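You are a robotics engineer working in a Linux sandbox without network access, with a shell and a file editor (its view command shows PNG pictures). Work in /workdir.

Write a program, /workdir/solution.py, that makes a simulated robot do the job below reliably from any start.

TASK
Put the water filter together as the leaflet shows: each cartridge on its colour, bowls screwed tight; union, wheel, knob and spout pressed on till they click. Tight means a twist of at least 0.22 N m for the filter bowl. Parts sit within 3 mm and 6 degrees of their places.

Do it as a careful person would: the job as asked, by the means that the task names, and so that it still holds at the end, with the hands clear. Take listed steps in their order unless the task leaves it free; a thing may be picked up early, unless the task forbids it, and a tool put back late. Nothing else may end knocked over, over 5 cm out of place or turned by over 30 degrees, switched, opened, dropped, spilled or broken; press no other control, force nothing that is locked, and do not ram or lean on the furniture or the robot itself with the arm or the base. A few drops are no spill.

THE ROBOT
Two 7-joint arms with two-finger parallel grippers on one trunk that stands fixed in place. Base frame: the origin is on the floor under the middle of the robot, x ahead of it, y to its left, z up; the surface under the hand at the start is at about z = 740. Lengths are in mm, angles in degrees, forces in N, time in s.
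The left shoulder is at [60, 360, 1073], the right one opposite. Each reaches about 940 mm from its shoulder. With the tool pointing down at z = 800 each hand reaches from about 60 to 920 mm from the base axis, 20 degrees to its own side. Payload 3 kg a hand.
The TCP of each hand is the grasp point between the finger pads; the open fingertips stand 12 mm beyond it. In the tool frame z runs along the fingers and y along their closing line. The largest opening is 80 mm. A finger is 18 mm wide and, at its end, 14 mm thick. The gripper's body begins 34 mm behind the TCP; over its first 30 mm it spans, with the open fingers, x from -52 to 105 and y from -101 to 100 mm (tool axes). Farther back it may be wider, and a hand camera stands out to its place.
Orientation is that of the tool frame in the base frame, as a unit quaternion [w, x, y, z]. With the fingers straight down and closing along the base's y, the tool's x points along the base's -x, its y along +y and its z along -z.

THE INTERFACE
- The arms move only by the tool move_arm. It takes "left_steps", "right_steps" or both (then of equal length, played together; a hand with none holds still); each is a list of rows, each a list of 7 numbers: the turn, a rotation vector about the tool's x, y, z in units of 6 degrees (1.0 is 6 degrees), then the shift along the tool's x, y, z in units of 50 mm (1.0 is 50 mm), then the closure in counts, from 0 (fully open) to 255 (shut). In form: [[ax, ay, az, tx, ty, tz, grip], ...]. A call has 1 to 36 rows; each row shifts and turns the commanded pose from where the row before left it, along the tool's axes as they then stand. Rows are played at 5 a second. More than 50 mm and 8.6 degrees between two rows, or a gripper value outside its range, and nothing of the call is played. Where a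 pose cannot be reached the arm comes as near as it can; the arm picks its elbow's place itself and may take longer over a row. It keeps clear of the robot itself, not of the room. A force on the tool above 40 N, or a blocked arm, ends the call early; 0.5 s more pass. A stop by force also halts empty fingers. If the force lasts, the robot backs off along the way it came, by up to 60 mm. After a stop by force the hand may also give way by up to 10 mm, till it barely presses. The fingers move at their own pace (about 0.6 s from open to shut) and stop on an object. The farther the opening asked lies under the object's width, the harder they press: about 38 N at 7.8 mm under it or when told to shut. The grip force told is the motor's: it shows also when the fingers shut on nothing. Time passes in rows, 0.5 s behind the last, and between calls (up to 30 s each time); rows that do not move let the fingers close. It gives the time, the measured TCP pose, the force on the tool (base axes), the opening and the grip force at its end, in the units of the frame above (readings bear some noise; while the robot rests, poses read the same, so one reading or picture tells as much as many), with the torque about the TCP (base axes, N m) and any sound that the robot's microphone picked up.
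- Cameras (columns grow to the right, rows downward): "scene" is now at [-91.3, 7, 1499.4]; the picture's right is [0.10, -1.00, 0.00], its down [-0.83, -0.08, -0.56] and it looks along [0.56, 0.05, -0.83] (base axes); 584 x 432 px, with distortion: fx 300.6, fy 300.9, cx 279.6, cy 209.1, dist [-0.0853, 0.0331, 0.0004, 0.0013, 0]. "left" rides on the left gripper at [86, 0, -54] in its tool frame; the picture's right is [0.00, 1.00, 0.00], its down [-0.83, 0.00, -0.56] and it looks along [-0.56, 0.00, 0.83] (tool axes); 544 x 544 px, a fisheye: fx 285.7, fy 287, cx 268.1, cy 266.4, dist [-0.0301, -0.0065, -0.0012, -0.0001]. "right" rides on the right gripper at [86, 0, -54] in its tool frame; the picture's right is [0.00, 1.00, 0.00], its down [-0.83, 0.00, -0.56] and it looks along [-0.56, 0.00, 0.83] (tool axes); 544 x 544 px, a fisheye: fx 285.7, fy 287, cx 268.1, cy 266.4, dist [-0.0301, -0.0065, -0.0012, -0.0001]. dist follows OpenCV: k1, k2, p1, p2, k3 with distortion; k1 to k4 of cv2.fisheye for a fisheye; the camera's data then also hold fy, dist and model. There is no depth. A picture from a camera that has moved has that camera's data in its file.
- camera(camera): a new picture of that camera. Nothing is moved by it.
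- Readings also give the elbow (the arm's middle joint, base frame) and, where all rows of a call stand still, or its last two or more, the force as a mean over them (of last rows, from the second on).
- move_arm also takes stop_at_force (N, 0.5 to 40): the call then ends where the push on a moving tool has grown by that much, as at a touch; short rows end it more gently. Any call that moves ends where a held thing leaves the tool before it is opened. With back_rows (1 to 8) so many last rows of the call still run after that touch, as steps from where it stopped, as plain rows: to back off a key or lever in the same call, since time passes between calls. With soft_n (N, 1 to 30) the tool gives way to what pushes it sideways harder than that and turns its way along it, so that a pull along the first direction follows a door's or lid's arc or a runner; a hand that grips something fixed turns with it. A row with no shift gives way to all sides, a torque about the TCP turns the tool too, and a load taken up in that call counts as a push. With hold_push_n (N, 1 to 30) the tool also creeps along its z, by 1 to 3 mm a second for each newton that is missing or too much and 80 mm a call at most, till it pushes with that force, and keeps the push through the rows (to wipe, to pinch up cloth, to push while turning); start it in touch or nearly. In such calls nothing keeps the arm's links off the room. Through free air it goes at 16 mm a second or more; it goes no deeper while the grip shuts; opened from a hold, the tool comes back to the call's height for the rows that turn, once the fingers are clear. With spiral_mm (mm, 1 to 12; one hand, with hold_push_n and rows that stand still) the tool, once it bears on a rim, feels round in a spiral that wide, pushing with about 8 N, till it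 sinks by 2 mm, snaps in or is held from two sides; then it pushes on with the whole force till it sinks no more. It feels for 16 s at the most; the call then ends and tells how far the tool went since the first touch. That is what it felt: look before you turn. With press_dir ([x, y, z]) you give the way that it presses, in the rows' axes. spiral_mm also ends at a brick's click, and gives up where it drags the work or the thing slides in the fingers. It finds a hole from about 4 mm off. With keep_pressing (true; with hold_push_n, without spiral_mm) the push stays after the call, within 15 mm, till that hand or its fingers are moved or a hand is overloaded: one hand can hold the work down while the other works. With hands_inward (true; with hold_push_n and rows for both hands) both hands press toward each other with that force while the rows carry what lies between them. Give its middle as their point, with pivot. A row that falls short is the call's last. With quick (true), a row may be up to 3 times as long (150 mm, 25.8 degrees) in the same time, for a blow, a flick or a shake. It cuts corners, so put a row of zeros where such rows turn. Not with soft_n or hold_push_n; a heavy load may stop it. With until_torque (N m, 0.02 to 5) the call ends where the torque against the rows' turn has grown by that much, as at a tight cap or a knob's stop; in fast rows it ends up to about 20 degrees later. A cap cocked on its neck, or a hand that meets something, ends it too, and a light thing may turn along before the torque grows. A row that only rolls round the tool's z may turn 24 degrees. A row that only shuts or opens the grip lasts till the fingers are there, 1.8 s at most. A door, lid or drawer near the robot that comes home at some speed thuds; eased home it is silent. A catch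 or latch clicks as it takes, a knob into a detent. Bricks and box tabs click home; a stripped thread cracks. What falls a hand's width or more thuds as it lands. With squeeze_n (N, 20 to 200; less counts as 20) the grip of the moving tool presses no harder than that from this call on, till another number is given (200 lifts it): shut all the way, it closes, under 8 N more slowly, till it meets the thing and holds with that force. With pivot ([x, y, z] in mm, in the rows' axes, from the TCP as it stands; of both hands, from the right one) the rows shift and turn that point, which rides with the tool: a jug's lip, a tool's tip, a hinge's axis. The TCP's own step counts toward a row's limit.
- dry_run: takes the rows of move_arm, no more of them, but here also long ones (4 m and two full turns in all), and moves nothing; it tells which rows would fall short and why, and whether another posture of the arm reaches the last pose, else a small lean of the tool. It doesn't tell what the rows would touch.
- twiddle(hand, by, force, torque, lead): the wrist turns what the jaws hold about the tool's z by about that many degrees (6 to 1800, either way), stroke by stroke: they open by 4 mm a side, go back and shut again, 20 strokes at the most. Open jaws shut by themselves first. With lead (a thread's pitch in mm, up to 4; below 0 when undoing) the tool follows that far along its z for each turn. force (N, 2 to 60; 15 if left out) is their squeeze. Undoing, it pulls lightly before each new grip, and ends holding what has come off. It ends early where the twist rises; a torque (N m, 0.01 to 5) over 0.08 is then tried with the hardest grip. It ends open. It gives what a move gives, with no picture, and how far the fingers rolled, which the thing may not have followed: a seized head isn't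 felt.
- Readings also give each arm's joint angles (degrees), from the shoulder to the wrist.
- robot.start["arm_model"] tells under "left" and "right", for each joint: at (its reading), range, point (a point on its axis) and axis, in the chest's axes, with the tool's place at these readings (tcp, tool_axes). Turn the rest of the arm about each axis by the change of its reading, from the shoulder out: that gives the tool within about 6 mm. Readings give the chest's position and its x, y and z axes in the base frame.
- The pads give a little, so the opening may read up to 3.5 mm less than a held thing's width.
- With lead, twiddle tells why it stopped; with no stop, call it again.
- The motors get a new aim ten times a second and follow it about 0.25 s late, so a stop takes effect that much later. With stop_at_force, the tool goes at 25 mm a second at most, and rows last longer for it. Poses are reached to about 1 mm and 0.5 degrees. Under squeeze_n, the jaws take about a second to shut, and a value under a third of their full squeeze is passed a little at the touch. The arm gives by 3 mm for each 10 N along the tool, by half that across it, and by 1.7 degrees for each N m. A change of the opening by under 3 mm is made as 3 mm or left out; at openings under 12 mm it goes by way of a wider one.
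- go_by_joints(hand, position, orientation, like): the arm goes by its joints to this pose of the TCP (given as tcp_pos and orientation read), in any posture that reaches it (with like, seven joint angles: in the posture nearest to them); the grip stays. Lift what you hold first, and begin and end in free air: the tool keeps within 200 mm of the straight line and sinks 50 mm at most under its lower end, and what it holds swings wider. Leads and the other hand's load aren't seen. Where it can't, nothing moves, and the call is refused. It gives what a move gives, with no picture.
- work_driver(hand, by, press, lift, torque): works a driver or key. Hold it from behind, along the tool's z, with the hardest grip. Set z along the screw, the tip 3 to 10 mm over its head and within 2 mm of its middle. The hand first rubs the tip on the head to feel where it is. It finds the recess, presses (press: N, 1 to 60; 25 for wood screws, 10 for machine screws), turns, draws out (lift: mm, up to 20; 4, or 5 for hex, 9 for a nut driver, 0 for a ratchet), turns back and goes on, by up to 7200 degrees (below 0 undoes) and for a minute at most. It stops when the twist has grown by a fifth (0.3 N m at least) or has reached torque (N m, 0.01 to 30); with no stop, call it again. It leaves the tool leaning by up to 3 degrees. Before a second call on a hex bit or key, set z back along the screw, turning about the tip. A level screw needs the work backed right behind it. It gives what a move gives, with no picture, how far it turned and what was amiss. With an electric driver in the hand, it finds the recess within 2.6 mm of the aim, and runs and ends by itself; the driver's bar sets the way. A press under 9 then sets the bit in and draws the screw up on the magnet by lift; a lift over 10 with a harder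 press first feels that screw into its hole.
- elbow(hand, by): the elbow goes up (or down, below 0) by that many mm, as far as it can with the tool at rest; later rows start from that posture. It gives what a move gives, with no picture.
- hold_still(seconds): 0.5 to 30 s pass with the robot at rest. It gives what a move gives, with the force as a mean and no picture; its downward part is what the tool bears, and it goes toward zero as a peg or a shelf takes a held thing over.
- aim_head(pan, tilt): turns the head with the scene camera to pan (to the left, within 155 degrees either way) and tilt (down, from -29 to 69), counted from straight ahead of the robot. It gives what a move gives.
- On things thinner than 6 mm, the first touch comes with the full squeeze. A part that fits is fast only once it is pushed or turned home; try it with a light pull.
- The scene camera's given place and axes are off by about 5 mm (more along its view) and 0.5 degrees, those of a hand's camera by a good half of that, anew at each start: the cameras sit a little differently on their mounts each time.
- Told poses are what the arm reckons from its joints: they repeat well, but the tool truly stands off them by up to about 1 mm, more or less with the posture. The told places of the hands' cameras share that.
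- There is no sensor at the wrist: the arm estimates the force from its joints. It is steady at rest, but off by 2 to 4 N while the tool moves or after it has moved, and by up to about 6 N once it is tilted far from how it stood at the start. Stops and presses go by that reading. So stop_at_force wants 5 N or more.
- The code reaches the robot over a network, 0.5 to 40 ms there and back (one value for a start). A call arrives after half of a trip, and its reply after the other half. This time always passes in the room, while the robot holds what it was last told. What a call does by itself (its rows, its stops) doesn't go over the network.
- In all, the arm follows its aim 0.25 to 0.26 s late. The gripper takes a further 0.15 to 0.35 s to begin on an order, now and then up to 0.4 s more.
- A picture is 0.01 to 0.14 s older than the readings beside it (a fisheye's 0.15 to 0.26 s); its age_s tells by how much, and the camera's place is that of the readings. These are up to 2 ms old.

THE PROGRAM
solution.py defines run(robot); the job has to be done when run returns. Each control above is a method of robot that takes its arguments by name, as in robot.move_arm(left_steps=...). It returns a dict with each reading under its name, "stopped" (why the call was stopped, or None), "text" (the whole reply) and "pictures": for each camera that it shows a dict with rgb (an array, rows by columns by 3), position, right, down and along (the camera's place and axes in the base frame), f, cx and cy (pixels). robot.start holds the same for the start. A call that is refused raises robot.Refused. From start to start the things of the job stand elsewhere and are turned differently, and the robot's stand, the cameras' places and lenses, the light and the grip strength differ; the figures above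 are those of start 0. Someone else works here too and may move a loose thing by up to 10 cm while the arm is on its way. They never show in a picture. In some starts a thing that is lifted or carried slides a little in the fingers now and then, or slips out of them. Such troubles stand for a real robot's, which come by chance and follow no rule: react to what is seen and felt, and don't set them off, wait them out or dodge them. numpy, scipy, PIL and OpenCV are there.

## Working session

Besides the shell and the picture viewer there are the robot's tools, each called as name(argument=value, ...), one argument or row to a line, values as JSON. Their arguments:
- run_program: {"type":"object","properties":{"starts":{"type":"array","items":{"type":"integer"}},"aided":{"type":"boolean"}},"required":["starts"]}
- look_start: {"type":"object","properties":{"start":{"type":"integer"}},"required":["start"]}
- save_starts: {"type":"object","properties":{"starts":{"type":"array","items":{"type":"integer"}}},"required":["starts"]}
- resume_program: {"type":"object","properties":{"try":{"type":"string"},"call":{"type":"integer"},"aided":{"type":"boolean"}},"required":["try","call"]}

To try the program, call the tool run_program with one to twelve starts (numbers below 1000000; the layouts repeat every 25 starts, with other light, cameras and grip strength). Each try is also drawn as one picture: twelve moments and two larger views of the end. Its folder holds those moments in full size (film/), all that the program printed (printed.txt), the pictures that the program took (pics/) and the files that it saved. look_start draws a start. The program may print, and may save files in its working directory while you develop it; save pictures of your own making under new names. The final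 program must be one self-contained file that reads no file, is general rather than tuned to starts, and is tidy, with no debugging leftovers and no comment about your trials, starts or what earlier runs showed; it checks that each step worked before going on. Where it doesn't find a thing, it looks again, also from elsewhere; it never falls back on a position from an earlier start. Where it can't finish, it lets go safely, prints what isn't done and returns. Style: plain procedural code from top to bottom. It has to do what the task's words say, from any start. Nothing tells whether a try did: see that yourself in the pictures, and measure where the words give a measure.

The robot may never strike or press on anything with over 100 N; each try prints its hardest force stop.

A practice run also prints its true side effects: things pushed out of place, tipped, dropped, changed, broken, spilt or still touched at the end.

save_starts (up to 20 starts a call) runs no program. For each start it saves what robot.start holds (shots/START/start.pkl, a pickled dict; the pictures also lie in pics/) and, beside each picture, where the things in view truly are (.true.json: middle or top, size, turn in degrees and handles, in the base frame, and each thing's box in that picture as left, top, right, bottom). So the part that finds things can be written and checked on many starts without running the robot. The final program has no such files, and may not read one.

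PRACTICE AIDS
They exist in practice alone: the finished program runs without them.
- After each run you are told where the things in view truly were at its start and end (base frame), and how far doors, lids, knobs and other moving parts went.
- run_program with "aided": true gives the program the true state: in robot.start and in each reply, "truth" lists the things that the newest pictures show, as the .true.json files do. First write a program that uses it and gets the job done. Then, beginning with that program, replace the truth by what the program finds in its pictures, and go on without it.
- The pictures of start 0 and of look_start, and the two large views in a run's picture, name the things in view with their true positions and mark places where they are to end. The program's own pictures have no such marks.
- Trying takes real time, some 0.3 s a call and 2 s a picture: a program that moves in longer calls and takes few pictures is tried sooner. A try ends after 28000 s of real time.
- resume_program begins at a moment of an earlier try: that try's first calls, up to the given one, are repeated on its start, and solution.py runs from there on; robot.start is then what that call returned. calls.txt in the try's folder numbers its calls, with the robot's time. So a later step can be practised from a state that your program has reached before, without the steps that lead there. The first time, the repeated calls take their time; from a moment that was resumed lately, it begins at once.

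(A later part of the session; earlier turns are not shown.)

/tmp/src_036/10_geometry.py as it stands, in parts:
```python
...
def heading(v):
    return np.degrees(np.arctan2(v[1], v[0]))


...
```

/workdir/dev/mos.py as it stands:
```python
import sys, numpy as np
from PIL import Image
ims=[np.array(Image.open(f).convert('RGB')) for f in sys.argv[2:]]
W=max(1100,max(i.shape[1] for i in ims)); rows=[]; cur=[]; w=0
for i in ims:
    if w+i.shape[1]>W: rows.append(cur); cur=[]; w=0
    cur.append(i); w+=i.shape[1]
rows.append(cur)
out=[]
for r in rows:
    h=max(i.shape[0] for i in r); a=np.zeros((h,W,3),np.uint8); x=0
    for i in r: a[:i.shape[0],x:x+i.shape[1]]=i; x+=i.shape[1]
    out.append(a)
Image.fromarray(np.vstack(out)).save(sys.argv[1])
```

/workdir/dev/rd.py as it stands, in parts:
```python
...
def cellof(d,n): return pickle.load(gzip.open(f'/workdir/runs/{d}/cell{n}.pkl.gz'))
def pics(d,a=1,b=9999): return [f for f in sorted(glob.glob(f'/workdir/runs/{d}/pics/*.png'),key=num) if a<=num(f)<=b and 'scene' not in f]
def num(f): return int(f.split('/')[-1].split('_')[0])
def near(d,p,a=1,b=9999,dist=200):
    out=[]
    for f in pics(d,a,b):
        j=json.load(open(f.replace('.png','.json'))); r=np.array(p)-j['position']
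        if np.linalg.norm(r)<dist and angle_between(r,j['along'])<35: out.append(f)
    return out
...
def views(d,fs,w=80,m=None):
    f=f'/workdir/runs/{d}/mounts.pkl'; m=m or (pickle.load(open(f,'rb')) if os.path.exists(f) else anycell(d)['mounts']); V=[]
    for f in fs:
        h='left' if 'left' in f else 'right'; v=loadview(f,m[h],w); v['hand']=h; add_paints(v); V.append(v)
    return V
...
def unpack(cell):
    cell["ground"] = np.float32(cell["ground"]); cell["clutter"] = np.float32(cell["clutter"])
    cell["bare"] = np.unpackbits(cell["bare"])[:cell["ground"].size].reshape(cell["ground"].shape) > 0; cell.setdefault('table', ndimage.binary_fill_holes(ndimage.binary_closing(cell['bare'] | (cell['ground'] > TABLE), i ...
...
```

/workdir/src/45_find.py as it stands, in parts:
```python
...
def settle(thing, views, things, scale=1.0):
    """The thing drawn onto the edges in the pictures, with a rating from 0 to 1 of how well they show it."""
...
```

run_program(
  starts=[50,52,53,54,55],
  aided=true,
)

```text
start 50: the program ran to its end; ended at 2612 s after 977 calls; force stops 2, the hardest at 40 N; side effects: none; picture: runs/039_start50/film.png
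truly, at the start (base frame, mm): filter base middle [435.0, 46.0, 770.0], turned 13.0 degrees; bowl seal middle [380.0, 313.0, 758.0], turned -90.0 degrees; sediment cartridge middle [439.0, 487.0, 790.0], turned 30.0 degrees; centring disc middle [264.0, 472.0, 751.0], turned 90.0 degrees; bowl seal middle [465.0, 313.0, 758.0], turned -90.0 degrees; carbon cartridge middle [589.0, 564.0, 759.0], turned -6.0 degrees; centring disc middle [253.0, 306.0, 751.0], turned 121.0 degrees; bowl seal middle [550.0, 313.0, 758.0], turned -90.0 degrees; mineral cartridge middle [446.0, 415.0, 790.0], turned 8.0 degrees; centring disc middle [593.0, 395.0, 759.0], turned 167.0 degrees; inlet strainer middle [608.0, 303.0, 756.0], turned 114.0 degrees; filter bowl middle [577.0, -206.0, 776.0], turned -103.0 degrees; filter bowl middle [435.0, -303.0, 776.0], turned 120.0 degrees; filter bowl middle [291.0, -168.0, 776.0], turned -32.0 degrees; hose union middle [364.0, 442.0, 764.0], turned -62.0 degrees; month wheel middle [483.0, -377.0, 753.0], turned 153.0 degrees
truly, at the end (base frame, mm): filter base middle [434.0, 46.0, 770.0], turned 13.0 degrees; bowl seal middle [518.0, 96.0, 777.0], turned -96.0 degrees; sediment cartridge middle [338.0, 55.0, 817.0], turned -17.0 degrees; centring disc middle [428.0, 75.0, 859.0], turned 42.0 degrees; bowl seal middle [338.0, 55.0, 777.0], turned -87.0 degrees; carbon cartridge middle [428.0, 76.0, 817.0], turned -137.0 degrees; centring disc middle [518.0, 96.0, 859.0], turned 151.0 degrees; bowl seal middle [428.0, 76.0, 777.0], turned 163.0 degrees; mineral cartridge middle [518.0, 96.0, 817.0], turned -39.0 degrees; centring disc middle [338.0, 55.0, 859.0], turned 15.0 degrees; filter bowl middle [428.0, 76.0, 837.0],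 turned -35.0 degrees; filter bowl middle [338.0, 56.0, 837.0], turned 89.0 degrees; filter bowl middle [517.0, 96.0, 837.0], turned 169.0 degrees; hose union middle [314.0, -24.0, 802.0], turned 14.0 degrees; month wheel middle [399.0, -5.0, 790.0], turned 42.0 degrees; flow knob middle [488.0, 16.0, 793.0], turned -28.0 degrees
The filter is assembled.

start 52: the program ran to its end; ended at 4271 s after 1771 calls; force stops 1, the hardest at 40 N; side effects: none; picture: runs/039_start52/film.png
truly, at the start (base frame, mm): filter base middle [436.0, 142.0, 770.0], turned 171.0 degrees; bowl seal middle [369.0, 354.0, 758.0], turned -95.0 degrees; sediment cartridge middle [394.0, 454.0, 790.0], turned 52.0 degrees; centring disc middle [288.0, 330.0, 759.0], turned -95.0 degrees; bowl seal middle [453.0, 346.0, 758.0], turned -95.0 degrees; carbon cartridge middle [483.0, 503.0, 790.0], turned 170.0 degrees; centring disc middle [599.0, 538.0, 751.0], turned 61.0 degrees; bowl seal middle [538.0, 338.0, 758.0], turned -95.0 degrees; mineral cartridge middle [386.0, 542.0, 790.0], turned 171.0 degrees; centring disc middle [582.0, 406.0, 759.0], turned -143.0 degrees; inlet strainer middle [488.0, 401.0, 764.0], turned 23.0 degrees; filter bowl middle [429.0, -117.0, 776.0], turned -84.0 degrees; filter bowl middle [380.0, -180.0, 776.0], turned 98.0 degrees; filter bowl middle [492.0, -229.0, 777.0], turned 141.0 degrees; hose union middle [269.0, 542.0, 760.0], turned 57.0 degrees; month wheel middle [524.0, -60.0, 756.0], turned -154.0 degrees
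truly, at the end (base frame, mm): filter base middle [435.0, 142.0, 770.0], turned 171.0 degrees; bowl seal middle [340.0, 125.0, 777.0], turned -104.0 degrees; sediment cartridge middle [523.0, 98.0, 817.0], turned 19.0 degrees; centring disc middle [340.0, 126.0, 859.0], turned -137.0 degrees; bowl seal middle [431.0, 112.0, 777.0], turned -57.0 degrees; carbon cartridge middle [431.0, 111.0, 817.0], turned 132.0 degrees; centring disc middle [431.0, 111.0, 859.0], turned 53.0 degrees; bowl seal middle [522.0, 99.0, 777.0], turned -133.0 degrees; mineral cartridge middle [340.0, 126.0, 817.0], turned -104.0 degrees; centring disc middle [522.0, 98.0, 859.0], turned 119.0 degrees; filter bowl middle [522.0, 98.0, 837.0], turned 159.0 degrees; filter bowl middle [431.0, 112.0, 837.0], turned -4.0 degrees; filter bowl middle [340.0, 126.0, 837.0], turned -48.0 degrees; hose union middle [573.0, 164.0, 802.0], turned 172.0 degrees; month wheel middle [487.0, 176.0, 790.0], turned 129.0 degrees; flow knob middle [415.0, 157.0, 787.0], turned -167.0 degrees
Not done: knob, spout

start 53: the program ran to its end; ended at 1506 s after 658 calls; force stops 0; side effects: none; picture: runs/039_start53/film.png
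truly, at the start (base frame, mm): filter base middle [530.0, 81.0, 770.0], turned 160.0 degrees; bowl seal middle [467.0, 307.0, 758.0], turned -88.0 degrees; sediment cartridge middle [536.0, 490.0, 790.0], turned 15.0 degrees; centring disc middle [479.0, 408.0, 759.0], turned -14.0 degrees; bowl seal middle [552.0, 310.0, 758.0], turned -88.0 degrees; carbon cartridge middle [568.0, 561.0, 759.0], turned 4.0 degrees; centring disc middle [560.0, 406.0, 759.0], turned 96.0 degrees; bowl seal middle [637.0, 314.0, 758.0], turned -88.0 degrees; mineral cartridge middle [444.0, 480.0, 790.0], turned -125.0 degrees; centring disc middle [707.0, 511.0, 751.0], turned 108.0 degrees; inlet strainer middle [483.0, 238.0, 747.0], turned 7.0 degrees; filter bowl middle [632.0, -150.0, 776.0], turned 173.0 degrees; filter bowl middle [661.0, -361.0, 776.0], turned -150.0 degrees; filter bowl middle [564.0, -294.0, 777.0], turned 112.0 degrees; hose union middle [370.0, 432.0, 764.0], turned 170.0 degrees; month wheel middle [413.0, -154.0, 756.0], turned -58.0 degrees
truly, at the end (base frame, mm): filter base middle [530.0, 81.0, 770.0], turned 160.0 degrees; bowl seal middle [520.0, 52.0, 778.0], turned -100.0 degrees; sediment cartridge middle [537.0, 488.0, 790.0], turned 15.0 degrees; centring disc middle [480.0, 407.0, 759.0], turned -15.0 degrees; bowl seal middle [566.0, 312.0, 758.0], turned -94.0 degrees; carbon cartridge middle [568.0, 561.0, 759.0], turned 4.0 degrees; centring disc middle [561.0, 405.0, 759.0], turned 95.0 degrees; bowl seal middle [607.0, 21.0, 778.0], turned -20.0 degrees; mineral cartridge middle [445.0, 479.0, 790.0], turned -125.0 degrees; centring disc middle [707.0, 511.0, 751.0], turned 108.0 degrees; inlet strainer middle [483.0, 238.0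, 747.0], turned 7.0 degrees; filter bowl middle [632.0, -150.0, 776.0], turned 173.0 degrees; filter bowl middle [661.0, -361.0, 776.0], turned -150.0 degrees; filter bowl middle [564.0, -294.0, 777.0], turned 112.0 degrees; hose union middle [371.0, 431.0, 764.0], turned 169.0 degrees; month wheel middle [413.0, -154.0, 756.0], turned -58.0 degrees
Not done: seal 3, cream cartridge, black cartridge, orange cartridge, disc 1, disc 2, disc 3, bowl 1, bowl 2, bowl 3, strainer, union, wheel, knob, spout

start 54: the program ran to its end; ended at 3649 s after 1482 calls; force stops 0; side effects: none; picture: runs/039_start54/film.png
truly, at the start (base frame, mm): filter base middle [495.0, 127.0, 770.0], turned -175.0 degrees; bowl seal middle [438.0, 350.0, 758.0], turned -92.0 degrees; sediment cartridge middle [524.0, 567.0, 782.0], turned 106.0 degrees; centring disc middle [521.0, 470.0, 759.0], turned -106.0 degrees; bowl seal middle [523.0, 347.0, 758.0], turned -92.0 degrees; carbon cartridge middle [645.0, 516.0, 790.0], turned -24.0 degrees; centring disc middle [321.0, 522.0, 751.0], turned 175.0 degrees; bowl seal middle [608.0, 345.0, 758.0], turned -92.0 degrees; mineral cartridge middle [311.0, 355.0, 782.0], turned -119.0 degrees; centring disc middle [610.0, 423.0, 760.0], turned -92.0 degrees; inlet strainer middle [338.0, 399.0, 764.0], turned -58.0 degrees; filter bowl middle [631.0, -333.0, 774.0], turned -13.0 degrees; filter bowl middle [329.0, -180.0, 776.0], turned -25.0 degrees; filter bowl middle [564.0, -169.0, 777.0], turned 155.0 degrees; hose union middle [440.0, 482.0, 764.0], turned 165.0 degrees; month wheel middle [423.0, -176.0, 756.0], turned 127.0 degrees
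truly, at the end (base frame, mm): filter base middle [495.0, 127.0, 770.0], turned -174.0 degrees; bowl seal middle [406.0, 88.0, 777.0], turned -58.0 degrees; sediment cartridge middle [589.0, 106.0, 817.0], turned -158.0 degrees; centring disc middle [589.0, 106.0, 859.0], turned 4.0 degrees; bowl seal middle [589.0, 106.0, 777.0], turned -91.0 degrees; carbon cartridge middle [497.0, 97.0, 817.0], turned -20.0 degrees; centring disc middle [406.0, 88.0, 859.0], turned 108.0 degrees; bowl seal middle [498.0, 97.0, 777.0], turned 89.0 degrees; mineral cartridge middle [406.0, 88.0, 817.0], turned -155.0 degrees; centring disc middle [497.0, 97.0, 859.0], turned -101.0 degrees; filter bowl middle [498.0, 97.0, 837.0], turned -43.0 degrees; filter bowl middle [589.0, 106.0, 837.0], turned 131.0 degrees; filter bowl middle [406.0, 88.0, 837.0], turned 93.0 degrees; hose union middle [623.0, 182.0, 802.0], turned -172.0 degrees; month wheel middle [537.0, 173.0, 790.0], turned -128.0 degrees; flow knob middle [445.0, 164.0, 793.0], turned 41.0 degrees
Not done: spout

start 55: the program ran to its end; ended at 2202 s after 841 calls; force stops 0; side effects: none; picture: runs/039_start55/film.png
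truly, at the start (base frame, mm): filter base middle [698.0, 4.0, 770.0], turned -144.0 degrees; bowl seal middle [604.0, 270.0, 758.0], turned -97.0 degrees; sediment cartridge middle [541.0, 444.0, 790.0], turned -66.0 degrees; centring disc middle [825.0, 358.0, 759.0], turned -90.0 degrees; bowl seal middle [689.0, 260.0, 758.0], turned -97.0 degrees; carbon cartridge middle [797.0, 505.0, 758.0], turned -9.0 degrees; centring disc middle [717.0, 394.0, 759.0], turned 64.0 degrees; bowl seal middle [773.0, 250.0, 758.0], turned -97.0 degrees; mineral cartridge middle [529.0, 376.0, 790.0], turned 18.0 degrees; centring disc middle [706.0, 463.0, 751.0], turned -177.0 degrees; inlet strainer middle [588.0, 192.0, 747.0], turned -6.0 degrees; filter bowl middle [807.0, -220.0, 776.0], turned -82.0 degrees; filter bowl middle [570.0, -249.0, 777.0], turned -168.0 degrees; filter bowl middle [635.0, -420.0, 775.0], turned -50.0 degrees; hose union middle [529.0, 239.0, 764.0], turned -83.0 degrees; month wheel middle [677.0, -359.0, 756.0], turned 172.0 degrees
truly, at the end (base frame, mm): filter base middle [698.0, 4.0, 770.0], turned -144.0 degrees; bowl seal middle [641.0, -74.0, 777.0], turned -60.0 degrees; sediment cartridge middle [791.0, 34.0, 817.0], turned 150.0 degrees; centring disc middle [642.0, -74.0, 859.0], turned -83.0 degrees; bowl seal middle [716.0, -20.0, 777.0], turned -90.0 degrees; carbon cartridge middle [716.0, -20.0, 817.0], turned 6.0 degrees; centring disc middle [716.0, -20.0, 859.0], turned 101.0 degrees; bowl seal middle [791.0, 32.0, 777.0], turned -31.0 degrees; mineral cartridge middle [641.0, -74.0, 817.0], turned -81.0 degrees; centring disc middle [791.0, 33.0, 859.0], turned 129.0 degrees; filter bowl middle [791.0, 33.0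, 838.0], turned 62.0 degrees; filter bowl middle [641.0, -74.0, 837.0], turned -176.0 degrees; filter bowl middle [716.0, -20.0, 837.0], turned -59.0 degrees; hose union middle [782.0, 115.0, 802.0], turned -145.0 degrees; month wheel middle [711.0, 65.0, 790.0], turned 27.0 degrees; flow knob middle [636.0, 12.0, 793.0], turned -141.0 degrees
The filter is assembled.
```

```bash
cd /workdir; cat dev/st.sh; sh dev/st.sh runs/039_start53 "seal 3" | cut -c1-170 | head -120
```

```text
# st.sh rundir "step name" [all]: the log of one step
awk -v s="== $2" 'index($0,"==")==1{on=(index($0,s)==1)} on' /workdir/runs/$1/log.txt | ( [ -n "$3" ] && cat || grep -v -E '^  (load|base)' ) | sed 's/np.float64//g; s/stopped in row [0-9]* ([a-z]* hand): //; s/the force on the tool changed.*/touch/; s/  */ /g' | cut -c1-130awk: fatal: cannot open file `/workdir/runs/runs/039_start53/log.txt' for reading: No such file or directory
```

```bash
cd /workdir; sh dev/st.sh 039_start53 "seal 3" | head -130; grep -n "^==" runs/039_start53/log.txt; head -30 runs/039_start53/log.txt | cut -c1-200
```

```text
== seal 3 call 139
inspect left seal r0.55 d1.4 t1/0
seal 3 left cost 2.5 lean 0.0 seat t 321.7 413
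 pregrasp r0.51 d1.5 t1/0 moved [-0.1 0. 0. ] paint 0.8 0.9
 down [0.4 0.1 2. ] touch
 shut 0.0 32.8 of 3.9
inspect left seal r0.40 d6.7 t1/16
seal 3 left cost 2.5 lean 0.0 seat t 341.9 430
 pregrasp r0.36 d6.8 t2/16 moved [ 0. -0.1 -0.1] paint 0.9 0.8
 down [-0.1 0.1 7.7] touch
inspect left seal r0.57 d1.2 t16/16
seal 3 left cost 2.8 lean 0.0 seat t 365.8 450
 pregrasp r0.54 d1.2 t16/16 moved [0. 0.1 0.1] paint 0.8 0.9
 down [-0.3 -0.8 2.3] touch
 shut 0.0 34.6 of 3.9
leaflet ['r0.77 [797, -35, 872] t60 c0.61']
bowl ['r0.58 d1.6 t91/91 c0.58', 'r0.55 d1.1 t90/90 c0.55', 'r0.54 d1.3 t90/91 c0.54', 'r0.38 d78.3 t89/90 c0.38']
orange ['r0.50 d2.2 t0/0 c0.50']
union ['r0.57 d0.9 t0/0 y-1 c0.57']
cream ['r0.42 d0.8 t1/0 c0.42', 'r0.14 d237.9 t1/0 c0.14']
black ['r0.65 d0.9 t90/90 c0.65', 'r0.09 d35.8 t1/90 c0.09']
seal ['r0.50 d0.8 t16/16 c0.50', 'r0.03 d166.7 t0/16 c0.03']
wheel ['r0.59 d1.0 t1/0 c0.59']
knob ['r0.53 [431, -225, 759] t1 c0.53']
disc ['r0.44 d1.3 t2/0 c0.44', 'r0.34 d1.4 t2/3 c0.34', 'r0.31 d0.6 t2/4 c0.31', 'r0.24 d290.8 t178/0 c0.23']
spout ['r0.46 [455, -309, 813] t1 c0.46', 'r0.20 [475, 691, 755] t90 c0.20']
strainer ['r0.51 d1.6 t80/90 c0.51', 'r0.43 d483.8 t90/90 c0.43']
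surveyed call 225 472.7 596
inspect left seal r0.60 d1.5 t16/16
seal 3 left cost 5.0 lean 0.0 seat t 516.2 622
 pregrasp r0.55 d1.5 t16/16 moved [0.1 0.3 0.1] paint 0.8 0.8
 down [-0. 0.3 2.1] touch
 shut 0.0 34.0 of 3.9
inspect left seal r0.60 d1.2 t17/16
seal 3 left cost 5.5 lean 0.0 seat t 545.9 644
 pregrasp r0.60 d1.1 t17/16 moved [ 0.1 0.1 -0. ] paint 0.8 0.9
 down [0.6 1.7 3.1] touch
inspect left seal r0.60 d1.4 t16/16
seal 3 left cost 7.1 lean 0.0 seat t 568.3 663
 pregrasp r0.57 d1.3 t17/16 moved [0.2 0.4 0.2] paint 0.8 0.9
 down [ 0.2 0.6 -1.8] touch
 shut 3.8 45.5 of 3.9
 ! move_arm None the held thing left the tool; the commanded pose is now the measured one
leaflet ['r0.73 [797, -35, 873] t60 c0.57']
bowl ['r0.57 d1.9 t92/91 c0.57', 'r0.55 d1.2 t91/91 c0.55', 'r0.54 d1.3 t90/90 c0.54', 'r0.37 d78.2 t89/90 c0.37']
orange ['r0.53 d1.2 t0/0 c0.53']
union ['r0.61 d0.7 t0/0 y-2 c0.61']
cream ['r0.46 d1.1 t1/0 c0.46', 'r0.15 d246.9 t2/0 c0.14']
black ['r0.62 d1.1 t89/90 c0.62', 'r0.12 d186.1 t92/90 c0.11']
seal ['r0.56 d1.1 t16/15 c0.56']
wheel ['r0.61 d1.1 t1/0 c0.61']
knob ['r0.48 [430, -225, 759] t1 c0.48']
disc ['r0.44 d1.1 t3/0 c0.44', 'r0.32 d1.1 t4/3 c0.32', 'r0.31 d0.4 t4/4 c0.31', 'r0.24 d291.3 t179/0 c0.23']
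spout ['r0.48 [455, -309, 813] t1 c0.48', 'r0.21 [471, 691, 749] t90 c0.21']
strainer ['r0.56 d1.0 t90/90 c0.56', 'r0.36 d482.1 t90/90 c0.34']
surveyed call 314 685.9 832
inspect left seal r0.56 d1.5 t15/15
seal 3 left cost 7.4 lean 0.0 seat t 730.1 859
 pregrasp r0.53 d1.3 t16/15 moved [0.3 0.2 0.2] paint 0.8 0.9
 down [ 0.2 -0.3 -1.9] touch
 shut 0.0 34.8 of 3.9
inspect left seal r0.61 d0.9 t14/14
seal 3 left cost 8.8 lean 0.0 seat t 761.8 883
 pregrasp r0.59 d0.7 t15/14 moved [0.1 0.6 0.3] paint 0.8 0.9
 down [0.8 1.2 0.8] touch
 shut 0.0 30.7 of 3.9
inspect left seal r0.61 d1.1 t16/15
seal 3 left cost 16.8 lean 0.0 seat t 786.0 905
 pregrasp r0.57 d1.1 t15/15 moved [0. 0. 0.] paint 0.9 0.9
 down [ 0.3 -0.1 2. ] touch
 shut 0.0 34.4 of 3.9
leaflet ['r0.77 [797, -35, 873] t60 c0.59']
bowl ['r0.56 d1.5 t91/91 c0.56', 'r0.55 d1.2 t90/91 c0.55', 'r0.54 d1.0 t90/90 c0.54', 'r0.37 d78.3 t89/90 c0.37']
orange ['r0.51 d2.0 t1/0 c0.51']
union ['r0.61 d0.9 t0/0 y-0 c0.61']
cream ['r0.44 d0.7 t1/0 c0.44', 'r0.18 d239.7 t5/0 c0.18']
black ['r0.62 d1.1 t91/90 c0.62', 'r0.09 d35.1 t2/90 c0.09']
seal ['r0.57 d1.0 t16/15 c0.37', 'r0.13 d428.4 t1/15 c0.12']
seal ['r0.54 d0.4 t1/0 c0.40', 'r0.53 d1.1 t2/0 c0.38']
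wheel ['r0.57 d1.0 t1/0 c0.57']
knob ['r0.59 [431, -225, 759] t2 c0.59']
disc ['r0.44 d1.3 t3/0 c0.44', 'r0.32 d0.8 t3/3 c0.32', 'r0.31 d1.1 t3/4 c0.31', 'r0.26 d290.4 t179/0 c0.24']
spout ['r0.46 [455, -308, 813] t1 c0.46', 'r0.31 [478, 749, 748] t93 c0.24']
strainer ['r0.53 d1.8 t90/90 c0.53', 'r0.38 d482.8 t90/90 c0.37']
surveyed call 405 894.4 1066
inspect left seal r0.55 d0.6 t1/0
 nudge inf None
leaflet ['r0.76 [797, -35, 873] t60 c0.62']
bowl ['r0.59 d1.3 t91/91 c0.59', 'r0.54 d0.9 t90/90 c0.54', 'r0.53 d0.9 t90/91 c0.53', 'r0.37 d77.8 t89/90 c0.37']
orange ['r0.49 d1.6 t0/0 c0.49', 'r0.02 d104.4 t92/0 c0.02']
union ['r0.60 d1.3 t2/0 y-1 c0.60']
cream ['r0.44 d0.9 t1/0 c0.44']
black ['r0.65 d0.9 t90/90 c0.65', 'r0.13 d185.5 t90/90 c0.12']
seal ['r0.54 d1.1 t15/15 c0.35', 'r0.07 d416.5 t3/15 c0.07']
seal ['r0.57 d0.6 t1/0 c0.42', 'r0.05 d44.1 t1/0 c0.04']
wheel ['r0.60 d1.5 t1/0 c0.60']
knob ['r0.54 [431, -225, 759] t0 c0.54']
disc ['r0.44 d1.1 t2/0 c0.44', 'r0.35 d1.4 t4/3 c0.35', 'r0.31 d1.2 t2/4 c0.31', 'r0.28 d290.6 t176/0 c0.26']
spout ['r0.39 [455, -309, 813] t1 c0.39', 'r0.30 [470, 749, 748] t89 c0.23']
strainer ['r0.49 d1.7 t90/90 c0.49', 'r0.36 d480.8 t90/90 c0.36']
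surveyed call 467 1036.3 1269
inspect left seal r0.51 d1.2 t2/0
 nudge inf None
leaflet ['r0.78 [797, -35, 873] t60 c0.59']
bowl ['r0.58 d1.7 t91/91 c0.58', 'r0.53 d1.1 t90/90 c0.53', 'r0.53 d1.1 t90/91 c0.53', 'r0.38 d78.4 t89/90 c0.38']
orange ['r0.54 d1.6 t1/0 c0.54']
union ['r0.57 d0.7 t1/0 y-0 c0.57']
cream ['r0.44 d0.7 t1/0 c0.44', 'r0.17 d244.3 t4/0 c0.17']
black ['r0.57 d0.7 t90/90 c0.57', 'r0.14 d182.7 t89/90 c0.12']
seal ['r0.55 d1.1 t15/15 c0.36', 'r0.15 d451.8 t3/15 c0.12']
seal ['r0.58 d0.5 t1/0 c0.42', 'r0.03 d47.4 t0/0 c0.03']
wheel ['r0.61 d0.9 t1/0 c0.61']
knob ['r0.58 [431, -225, 759] t1 c0.58']
disc ['r0.46 d1.2 t1/0 c0.46', 'r0.33 d1.4 t4/4 c0.33', 'r0.32 d0.6 t4/3 c0.32', 'r0.29 d290.7 t179/0 c0.27']
spout ['r0.45 [455, -309, 813] t1 c0.45', 'r0.23 [464, 691, 756] t90 c0.22']
strainer ['r0.53 d1.6 t90/90 c0.53', 'r0.34 d506.4 t90/90 c0.30']
surveyed call 528 1175.2 1473
inspect left seal r0.56 d0.7 t1/0
 nudge inf None
leaflet ['r0.75 [797, -35, 873] t60 c0.61']
bowl ['r0.58 d1.3 t91/91 c0.58', 'r0.55 d0.8 t90/90 c0.55', 'r0.53 d1.3 t90/91 c0.53', 'r0.35 d77.9 t89/90 c0.35']
orange ['r0.49 d1.0 t1/0 c0.49']
union ['r0.56 d0.7 t0/0 y-0 c0.56']
cream ['r0.41 d0.7 t1/0 c0.41', 'r0.19 d250.3 t1/0 c0.18']
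black ['r0.63 d0.8 t90/90 c0.63', 'r0.14 d186.0 t89/90 c0.13']
seal ['r0.50 d1.9 t12/15 c0.33', 'r0.13 d450.7 t2/15 c0.10']
seal ['r0.55 d1.0 t1/0 c0.40', 'r0.04 d41.0 t1/0 c0.04']
wheel ['r0.55 d1.1 t0/0 c0.55']
knob ['r0.54 [431, -225, 759] t0 c0.54']
disc ['r0.46 d0.9 t2/0 c0.46', 'r0.36 d1.3 t4/3 c0.36', 'r0.31 d1.2 t5/4 c0.31', 'r0.28 d291.0 t179/0 c0.25']
1:== seal 1 call None
32:== seal 2 call 111
49:== seal 3 call 139
== seal 1 call None
base ['r0.38 d2.1 t0/0 y0 c0.38', 'r0.18 d289.9 t0/0 y-73 c0.18']
leaflet ['r0.55 [799, -36, 872] t60 c0.45']
bowl ['r0.57 d1.4 t91/91 c0.57', 'r0.55 d1.1 t90/91 c0.55', 'r0.55 d0.9 t90/90 c0.55', 'r0.39 d78.4 t89/90 c0.39']
orange ['r0.49 d1.6 t0/0 c0.49']
union ['r0.58 d1.7 t1/0 y-2 c0.58']
cream ['r0.41 d0.8 t1/0 c0.41']
black ['r0.65 d0.9 t90/90 c0.65', 'r0.04 d155.0 t89/90 c0.04']
seal ['r0.49 d0.7 t2/0 c0.49', 'r0.47 d1.2 t0/0 c0.47', 'r0.44 d0.8 t1/0 c0.44', 'r0.06 d52.1 t1/0 c0.06']
wheel ['r0.62 d1.2 t1/0 c0.62']
knob ['r0.48 [431, -225, 759] t1 c0.48']
disc ['r0.45 d1.0 t1/0 c0.45', 'r0.33 d1.0 t4/3 c0.33', 'r0.31 d1.6 t7/4 c0.31']
spout ['r0.44 [456, -308, 813] t1 c0.44', 'r0.22 [456, 691, 748] t90 c0.14']
strainer ['r0.51 d1.7 t90/90 c0.51']
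surveyed call 83 172.8 278
inspect left seal r0.54 d1.6 t1/0
seal 1 left cost 2.5 lean 0.0 seat t 215.5 304
 pregrasp r0.53 d1.6 t1/0 moved [ 0. -0.  0.] paint 0.8 0.8
 down [-0.4 -0.7  0. ] stopped in row 13 (left hand): the force on the tool changed
 shut 3.8 45.0 of 3.9
  base [-0.5 -0.   0. ] -0.2 [0.66, 0.66]
 watch [ 75 -24 290] 6.5 1.0 0.1
  base [0.2 0.5 0.3] -0.2 [0.61, 0.62]
  side [ 0.3 -0.5 -1.2] 0.6
  load [1.1 1.  0.6] [-0.3 -1.6  0. ] 0.4
  load [0.9 1.5 0.4] [ 0.9 -0.7  0. ] 0.5
  load is r0.00 d1.0 t1/1 w 3.8
 insert [ 0.4 -0.5 16.5] [1.6, -0.6, 3.8] 0
 work [ 1.5 -0.2 -0.9] [-3.6, 1.9, 19.0]
  base [ 0.1 -0.2 -0.1] -0.0 [0.66, 0.66]
```

```bash
cd /workdir; ls runs/039_start53/s*.jpg | sed -n 9,30p | xargs -n1 basename | tr '\n' ' '; python dev/mos.py /tmp/m.png $(ls runs/039_start53/s*.jpg | sed -n 9,26p); grep -h -A1 "pregrasp.*" runs/0{35,36,39}_*/log.txt | grep -B0 " down" | head -0; for d in runs/0{35,36,39}_*; do awk '/^== seal/{on=1} /^== cream/{on=0} on && /^ (down|shut)/{printf "%s ", $0} END{print ""}' $d/log.txt | sed 's/stopped in row [0-9]* ([a-z]* hand): the force on the tool changed//g; s/  */ /g; s/of 3.9//g; s/ by a[a-z ]*//g' | cut -c1-260; done
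```

```text
s008_inspect_seal.jpg s009_pregrasp_seal.jpg s010_inspect_seal.jpg s011_pregrasp_seal.jpg s012_inspect_seal.jpg s013_pregrasp_seal.jpg s014_inspect_seal.jpg s015_pregrasp_seal.jpg s016_inspect_seal.jpg s017_pregrasp_seal.jpg s018_inspect_seal.jpg s019_pregrasp_seal.jpg s020_inspect_seal.jpg s021_pregrasp_seal.jpg s022_inspect_seal.jpg s023_pregrasp_seal.jpg s024_inspect_seal.jpg s025_pregrasp_seal.jpg s026_inspect_seal.jpg s027_inspect_seal.jpg s028_inspect_seal.jpg s029_inspect_seal.jpg  down [-0.1 -0.1 0.4] shut 3.8 41.6  down [ 0.2 0.2 -0.1] shut 3.8 42.2  down [-0.1 -0.5 0.5] shut 3.8 41.9  
 down [-0. -0.1 -0.3] shut 4.0 30.2  down [-0.3 0.5 -0.3] shut 4.0 30.0  down [-0.1 -0.6 0.5] shut 4.0 30.3  
 down [-0.1 0.2 0.5] shut 4.0 38.3  down [0.9 0.4 0.5] shut 4.0 38.2  down [0.5 0.2 0.3] shut 4.0 37.6  
 down [0.3 0.2 0.1] shut 3.7 41.6  down [0.4 0.1 0.1] shut 3.7 42.0  down [-0.4 -0.2 -0.1] shut 3.7 42.1  
 down [ 0.2 -0.5 -0. ] shut 4.0 30.6  down [-0.1 -0.1 0.3] shut 4.0 30.3  down [-0.4 -0. 0.8] shut 4.0 29.8  
 down [0.1 0.1 0.2] shut 3.9 31.7  down [-0.8 0.5 0.3] shut 3.9 31.8  down [ 0.2 -1.3 0.3] shut 3.9 32.0  
 down [-0.1 0.3 0.8] shut 4.0 29.8  down [ 1.1 -0.3 0.5] shut 4.0 29.9  down [ 0.3 -0.8 0.5] shut 4.0 30.0  
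 down [0.1 0.5 1. ] shut 3.8 29.8  down [-0.1 0.8 1. ] shut 4.0 30.1  down [ 0.4 -0.4 1.2] shut 4.0 30.2  
 down [ 0. -0.3 0.1] shut 4.0 33.9  down [0.5 0.1 0.2] shut 4.0 34.3  down [ 0.3 -0. 0.7] shut 4.0 34.1  
 down [ 0.4 -0. 0.5] shut 4.0 30.0  down [ 0.2 -0.1 0.1] shut 4.0 29.6  down [-0.1 -0.5 0.1] shut 3.9 30.1  
 down [-0.4 0.1 0.6] shut 3.9 30.5  down [0.1 0.1 1. ] shut 3.9 31.1  down [0. 1. 0.1] shut 3.9 31.4  
 down [-0.4 -0.7 0. ] shut 3.8 45.0  down [0.8 0.5 0.1] shut 3.7 45.2  down [0.4 0.1 2. ] shut 0.0 32.8  down [-0.1 0.1 7.7] down [-0.3 -0.8 2.3] shut 0.0 34.6  down [-0. 0.3 2.1] shut 0.0 34.0  down [0.6 1.7 3.1] down [ 0.2 0.6 -1.8] shut 3.8 45.5  down [ 0.2
 down [-0. -1.2 -0.1] shut 3.8 33.8  down [-0.5 -0.3 -0.2] shut 3.8 33.7  down [-0. 0.6 -0.1] shut 3.8 34.3  
 down [-0.1 0. 0.5] shut 3.8 29.3  down [0.2 0.7 0.7] shut 3.8 28.7  down [-0.2 0.4 0.6] shut 3.8 29.1  
```

View /tmp/m.png

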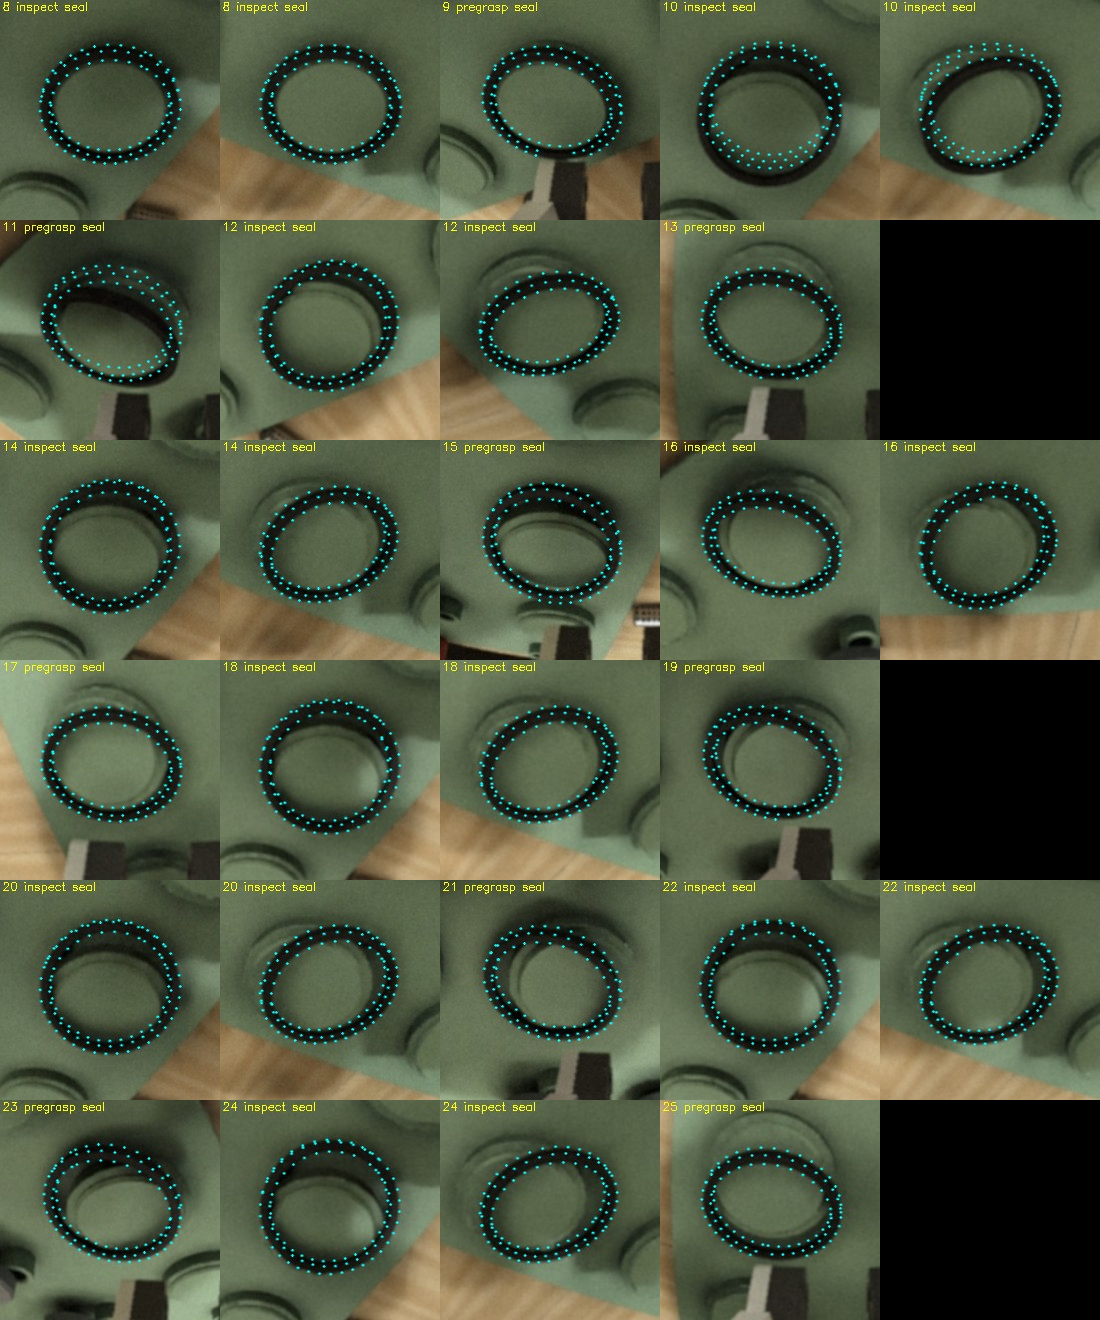

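```bash
cd /workdir; head -c 600 runs/039_start53/calls.txt; echo; sed -n 143,156p runs/039_start53/calls.txt | cut -c1-250; ls runs/039_start53 | grep -v jpg | tr '\n' ' '
```

```text
1 3.4 s move_arm
2 7.4 s move_arm
3 7.4 s camera
4 10.8 s move_arm
5 10.8 s camera
6 14.6 s move_arm
7 14.6 s camera
8 18.0 s move_arm
9 18.0 s camera
10 22.5 s move_arm
11 25.6 s move_arm
12 25.7 s camera
13 29.0 s move_arm
14 29.0 s camera
15 32.8 s move_arm
16 32.8 s camera
17 36.1 s move_arm
18 36.1 s camera
19 63.9 s move_arm
20 63.9 s camera
21 67.6 s move_arm
22 67.6 s camera
23 71.2 s move_arm
24 71.2 s camera
25 74.5 s move_arm
26 74.6 s camera
27 75.6 s elbow
28 78.9 s move_arm
29 79.0 s camera
30 82.7 s move_arm
31 82.7 s camera
32 84.5 s elbow
33 91.1 s move_arm
34 91.1 s camera
35
143 321.7 s camera
144 326.8 s move_arm
145 326.8 s camera
146 329.8 s move_arm
147 331.2 s move_arm
148 332.5 s move_arm
149 333.8 s move_arm
150 337.6 s move_arm
151 337.6 s camera
152 341.9 s move_arm
153 342.0 s camera
154 348.4 s move_arm
155 348.4 s camera
156 351.4 s move_arm
calls.txt cell0.pkl.gz cell1.pkl.gz cell2.pkl.gz cellS1.pkl.gz cellS2.pkl.gz cellS3.pkl.gz cellS4.pkl.gz cellS5.pkl.gz cellS6.pkl.gz cellS7.pkl.gz cellS8.pkl.gz film film.png log.txt pics printed.txt solution.py 
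```

```bash
cd /workdir/dev; cat > /tmp/t.py <<'EOF'
from rd import *
d='039_start53'
cell=unpack(cellof(d,2)); fs=pics(d,141,145); print([num(f) for f in fs])
V=views(d,fs[:2])+views(d,fs[2:],17.9)
t=[t for t in cell['things'] if t['kind']=='seal' and 'seat' not in t][0]
print(t['pose'][:3,3].round(2)); o=[x for x in cell['things'] if x is not t]
a=settle(t,V[:2],o); print(a['pose'][:3,3].round(2),a['pose'][:3,2].round(3)); b=settle(a,V,o,.4); print(b['pose'][:3,3].round(2),b['pose'][:3,2].round(3))
print([p['pose'][:3,3].round(1) for p in cell['things'] if p['kind']=='pedestal'])
for v in V: print(v['told'][:3,3].round(1), heading(v['told'][:3,1]).round())
EOF
cp /tmp/t.py t_tmp.py; python t_tmp.py; cat exp1.py
```

```text
[142]
[552.45 309.95 754.99]
[552.03 308.37 756.47] [0.005 0.02  1.   ]
[552.18 308.3  756.48] [0.006 0.022 1.   ]
[array([467.3, 306.9, 748. ]), array([552.3, 309.9, 748. ]), array([637.2, 312.9, 748. ])]
[440.4 390.5 858.4] -54.0
import sys; sys.path.insert(0,'/workdir/dev')
from lib import *
def begin(robot,d,n):
    cell=pickle.load(gzip.open(f'/workdir/runs/{d}/cell{n}.pkl.gz')); cell['robot']=robot; cell['reading']=dict(robot.start)
    cell["ground"] = np.float32(cell["ground"]); cell["clutter"] = np.float32(cell["clutter"])
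    cell["bare"] = np.unpackbits(cell["bare"])[:cell["ground"].size].reshape(cell["ground"].shape) > 0
    cell['opening']={h:cell['reading'][h+'_width'] for h in SIDE}
    return cell
def truths(cell,h,name):
    r=command(cell,'camera',camera=h); return [t for t in r['truth'] if name in t['name']]
```

```bash
cd /workdir/dev; python - <<'EOF'
from rd import *
d='039_start53'
for f in pics(d,0,9999)[48:58]:
    j=json.load(open(f.replace('.png','.json'))); print(num(f), np.round(j['position']), end=' | ')
EOF
```

```text
140 [393. 350. 879.] | 142 [440. 390. 858.] | 148 [509. 144. 895.] | 152 [508. 142. 871.] | 153 [ 387. -178.  928.] | 167 [484. 131. 889.] | 169 [626. 354. 878.] | 171 [511. 386. 879.] | 174 [623. 365. 858.] | 180 [628. 353. 880.] | 
```

```bash
cd /workdir/dev; sed -i 's/pics(d,141,145)/pics(d,169,174)/' t_tmp.py; python t_tmp.py; python - <<'EOF'
from rd import *
import re
rows=[]
for d in sorted(glob.glob('/workdir/runs/03[569]_*')):
    d=d.split('/')[-1]
    c=unpack(cellof(d,1)); print(d[-2:],[ (t['pose'][2,3].round(1)) for t in c['things'] if t['kind']=='seal' and 'seat' not in t], end=' ')
EOF
```

```text
[169, 171, 174]
[552.45 309.95 754.99]
[552.14 309.55 756.43] [-0.012 -0.011  1.   ]
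[552.16 309.54 756.58] [-0.008 -0.017  1.   ]
[array([467.3, 306.9, 748. ]), array([552.3, 309.9, 748. ]), array([637.2, 312.9, 748. ])]
[626.4 354.4 877.9] -150.0
[510.8 385.7 878.8] -60.0
[623.  364.7 857.7] -123.0
38 [np.float64(754.9), np.float64(754.6)] 39 [np.float64(755.7), np.float64(755.5)] 40 [np.float64(755.3), np.float64(755.2)] 41 [np.float64(755.0), np.float64(755.1)] 42 [np.float64(754.8), np.float64(755.0)] 43 [np.float64(755.2), np.float64(755.2)] 44 [np.float64(754.2), np.float64(754.4)] 45 [np.float64(754.7), np.float64(754.6)] 46 [np.float64(754.9), np.float64(755.0)] 50 [np.float64(755.1), np.float64(754.6)] 52 [np.float64(754.8), np.float64(755.2)] 53 [np.float64(755.0), np.float64(755.4)] 54 [np.float64(755.9), np.float64(755.4)] 55 [np.float64(755.1), np.float64(755.0)] 
```

```bash
cd /workdir; sh dev/st.sh 039_start52 "knob" | grep -v -E "^(leaflet|spout \[)" | head -90
```

```text
== knob call 843
inspect left knob r0.37 [503, -154, 759] t9
 bore -1 -0.0
 bore -1 -0.0
knob left cost 2.7 lean 20.0 seat t 2178.0 2849
 pregrasp r0.35 [503, -154, 759] t8 moved [-0.1 -0. 0. ] paint 0.9 0.9
 down [ 0.2 -0.7 0.1] None
 shut 23.9 31.3 of 25.2
 ! move_arm thud None
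SPOIL dropped at [408.3 172.8 925.5]
knob ['r0.32 [393, 841, 762] t40 c0.16', 'r0.24 [377, 809, 761] t78 c0.12']
knob ['r0.65 [415, 157, 787] t95 c0.59', 'r0.21 [398, 191, 786] t89 c0.19']
surveyed call 911 2290.3 2995
inspect left knob r0.55 [415, 156, 788] t97
 bore -1 -0.0
 nudge inf None
knob ['r0.29 [405, 822, 765] t25 c0.14', 'r0.27 [397, 803, 759] t5 c0.13']
knob ['r0.65 [415, 157, 787] t95 c0.58', 'r0.19 [394, 190, 785] t90 c0.17']
surveyed call 971 2428.5 3154
inspect left knob r0.62 [415, 155, 788] t83
 bore 1 0.5
 nudge inf None
knob ['r0.29 [404, 835, 761] t104 c0.15', 'r0.00 [405, 145, 752] t0 c0.00']
knob ['r0.40 [414, 157, 788] t12 c0.36', 'r0.19 [398, 195, 796] t6 c0.18']
surveyed call 1032 2567.0 3303
inspect left knob r0.55 [415, 157, 788] t91
 bore -1 0.6
 nudge inf None
knob ['r0.30 [380, 821, 768] t33 c0.15', 'r0.30 [396, 834, 762] t130 c0.15']
knob ['r0.59 [415, 156, 788] t86 c0.53', 'r0.22 [397, 186, 786] t80 c0.20']
surveyed call 1094 2706.4 3456
inspect left knob r0.58 [414, 156, 787] t86
 bore 1 0.3
 nudge inf None
knob ['r0.36 [389, 840, 761] t124 c0.18', 'r0.22 [398, 787, 762] t34 c0.11']
knob ['r0.61 [415, 156, 788] t96 c0.55', 'r0.20 [397, 188, 789] t15 c0.18']
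surveyed call 1155 2844.7 3603
inspect left knob r0.58 [415, 156, 787] t103
 bore -1 -1.2
 nudge inf None
knob ['r0.27 [392, 840, 763] t38 c0.14', 'r0.00 [405, 146, 752] t0 c0.00']
knob ['r0.64 [415, 157, 788] t89 c0.57', 'r0.23 [398, 189, 788] t86 c0.21']
surveyed call 1215 2981.9 3751
inspect left knob r0.56 [415, 157, 788] t91
 bore -1 0.5
 nudge inf None
knob ['r0.31 [388, 838, 763] t57 c0.16', 'r0.23 [408, 787, 756] t140 c0.12']
knob ['r0.66 [415, 155, 787] t86 c0.60', 'r0.18 [412, 175, 806] t1 c0.16']
surveyed call 1278 3122.0 3891
inspect left knob r0.57 [414, 156, 787] t86
 bore 1 0.3
 nudge inf None
knob ['r0.31 [391, 840, 760] t109 c0.16', 'r0.23 [394, 803, 760] t6 c0.12']
knob ['r0.49 [415, 157, 788] t14 c0.44', 'r0.19 [411, 178, 807] t7 c0.17']
surveyed call 1339 3259.5 4031
inspect left knob r0.58 [415, 155, 788] t83
 bore 1 0.5
 nudge inf None
knob ['r0.27 [393, 839, 754] t14 c0.13', 'r0.23 [382, 805, 757] t21 c0.12']
knob ['r0.43 [415, 158, 787] t85 c0.38', 'r0.21 [393, 191, 786] t96 c0.19']
surveyed call 1401 3398.2 4171
inspect left knob r0.44 [414, 157, 785] t94
 nudge inf None
knob ['r0.38 [394, 846, 753] t123 c0.19', 'r0.22 [391, 795, 753] t81 c0.11']
knob ['r0.64 [415, 157, 788] t97 c0.58', 'r0.19 [399, 186, 789] t17 c0.17']
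surveyed call 1462 3536.2 4314
inspect left knob r0.56 [414, 156, 787] t102
 bore -1 -1.2
 nudge inf None
knob ['r0.29 [382, 835, 763] t133 c0.14', 'r0.26 [380, 805, 758] t77 c0.13']
knob ['r0.64 [415, 156, 787] t97 c0.58', 'r0.21 [398, 187, 786] t76 c0.19']
surveyed call 1525 3675.5 4452
inspect left knob r0.57 [414, 156, 787] t101
 bore 1 -0.3
 bore -1 -1.2
 nudge inf None
knob ['r0.31 [395, 841, 763] t42 c0.15', 'r0.26 [397, 803, 758] t1 c0.13']
knob ['r0.42 [415, 157, 786] t86 c0.38', 'r0.20 [398, 190, 786] t93 c0.18']
surveyed call 1585 3812.1 4593
inspect left knob r0.55 [414, 156, 787] t97
 bore -1 -0.2
 nudge inf None
knob ['r0.27 [398, 804, 759] t2 c0.13', 'r0.23 [377, 813, 762] t15 c0.12']
knob ['r0.55 [415, 156, 787] t87 c0.49', 'r0.19 [395, 190, 785] t88 c0.17']
surveyed call 1645 3949.0 4731
inspect left knob r0.57 [414, 156, 787] t85
 bore 1 0.3
 nudge inf None
knob ['r0.37 [391, 846, 756] t46 c0.19', 'r0.21 [398, 786, 762] t37 c0.11']
knob ['r0.45 [415, 157, 787] t8 c0.40', 'r0.19 [394, 189, 789] t93 c0.17']
```

```bash
cd /workdir; sh dev/st.sh 039_start54 "spout" | grep -v -E "^(leaflet)" | head -60
```

```text
== spout call 652
inspect right spout r0.45 [394, -243, 813] t1
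spout right cost 1.4 lean 10.0 seat t 1764.0 2256
 pregrasp r0.39 [395, -244, 813] t1 moved [ 0.8 -0.6 0.2] paint 0.4 0.4
 down [ 0.3 -0.2 0.2] None
 shut 9.6 33.5 of 9.8
 watch [255 -24 290] 6.3 1.0 0.0
 side [-0.8 0.2 1. ] 0.7
 insert [-0.4 0.1 1.7] [0.3, -2.0, -0.5] 0
 ! move_arm snap touch
 push [-0.1 1. 0.5] [-2.0, -5.1, 1.0] 1
 seen [3.3 0.4 0.2] r0.66 [365, 183, 845] t0 0.5
inspect left spout r0.59 [364, 185, 846] t0
 nudge inf None
spout ['r0.23 [364, 188, 814] t2 c0.23', 'r0.24 [394, 742, 749] t90 c0.14']
spout ['r0.26 [538, 144, 840] t2 c0.23', 'r0.26 [395, 121, 848] t1 c0.21']
surveyed call 741 1927.9 2512
inspect left spout r0.25 [353, 171, 808] t2
spout right cost 4.8 lean 20.0 seat t 1971.3 2537
inspect right spout r0.20 [354, 187, 806] t0
spout ['r0.19 [388, 195, 814] t2 c0.19', 'r0.30 [417, 799, 749] t89 c0.15']
spout ['r0.24 [554, 120, 839] t3 c0.21', 'r0.22 [380, 127, 839] t1 c0.19']
surveyed call 806 2083.3 2710
inspect left spout r0.22 [544, 131, 838] t0
spout ['r0.29 [417, 799, 749] t89 c0.14', 'r0.15 [753, 307, 755] t92 c0.14']
spout ['r0.30 [370, 111, 859] t2 c0.27', 'r0.28 [609, 134, 780] t96 c0.23']
surveyed call 868 2223.3 2908
inspect left spout r0.16 [377, 106, 802] t92
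spout ['r0.30 [454, 824, 752] t86 c0.15', 'r0.23 [353, 216, 816] t3 c0.15']
spout ['r0.23 [468, 151, 842] t3 c0.20', 'r0.21 [619, 118, 858] t1 c0.18']
surveyed call 928 2360.4 3101
inspect left spout r0.17 [469, 149, 842] t3
spout ['r0.24 [394, 197, 812] t1 c0.24', 'r0.24 [422, 741, 749] t88 c0.15']
spout ['r0.23 [429, 47, 839] t4 c0.20', 'r0.21 [396, 159, 841] t2 c0.19']
surveyed call 989 2499.0 3293
inspect left spout r0.11 [401, 189, 804] t1
spout ['r0.30 [419, 799, 750] t88 c0.15', 'r0.23 [404, 742, 749] t90 c0.14']
spout ['r0.22 [550, 73, 849] t3 c0.20', 'r0.21 [397, 158, 841] t1 c0.19']
surveyed call 1051 2639.2 3482
inspect left spout r0.17 [556, 78, 792] t89
spout ['r0.24 [358, 214, 813] t0 c0.16', 'r0.30 [423, 799, 749] t90 c0.15']
spout ['r0.21 [642, 91, 841] t2 c0.19', 'r0.21 [437, 59, 841] t2 c0.19']
surveyed call 1112 2778.5 3661
spout ['r0.28 [363, 217, 813] t1 c0.18', 'r0.26 [409, 741, 756] t88 c0.16']
spout ['r0.25 [411, 135, 839] t0 c0.20', 'r0.29 [612, 131, 840] t2 c0.20']
surveyed call 1166 2895.9 3823
inspect left spout r0.26 [396, 131, 836] t3
 nudge inf None
spout ['r0.25 [367, 190, 806] t2 c0.16', 'r0.29 [423, 799, 749] t90 c0.14']
spout ['r0.27 [392, 157, 842] t1 c0.24', 'r0.22 [626, 100, 841] t1 c0.20']
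surveyed call 1226 3034.0 3994
inspect left spout r0.29 [392, 149, 842] t0
 nudge inf None
spout ['r0.28 [359, 206, 813] t1 c0.18', 'r0.30 [423, 798, 750] t89 c0.15']
spout ['r0.31 [450, 85, 782] t90 c0.21', 'r0.23 [399, 120, 856] t1 c0.17']
surveyed call 1288 3176.1 4169
inspect left spout r0.36 [446, 87, 776] t90
 nudge inf None
spout ['r0.22 [360, 227, 813] t0 c0.22', 'r0.26 [417, 741, 755] t89 c0.16']
spout ['r0.24 [398, 150, 840] t0 c0.22', 'r0.26 [434, 109, 782] t93 c0.20']
```

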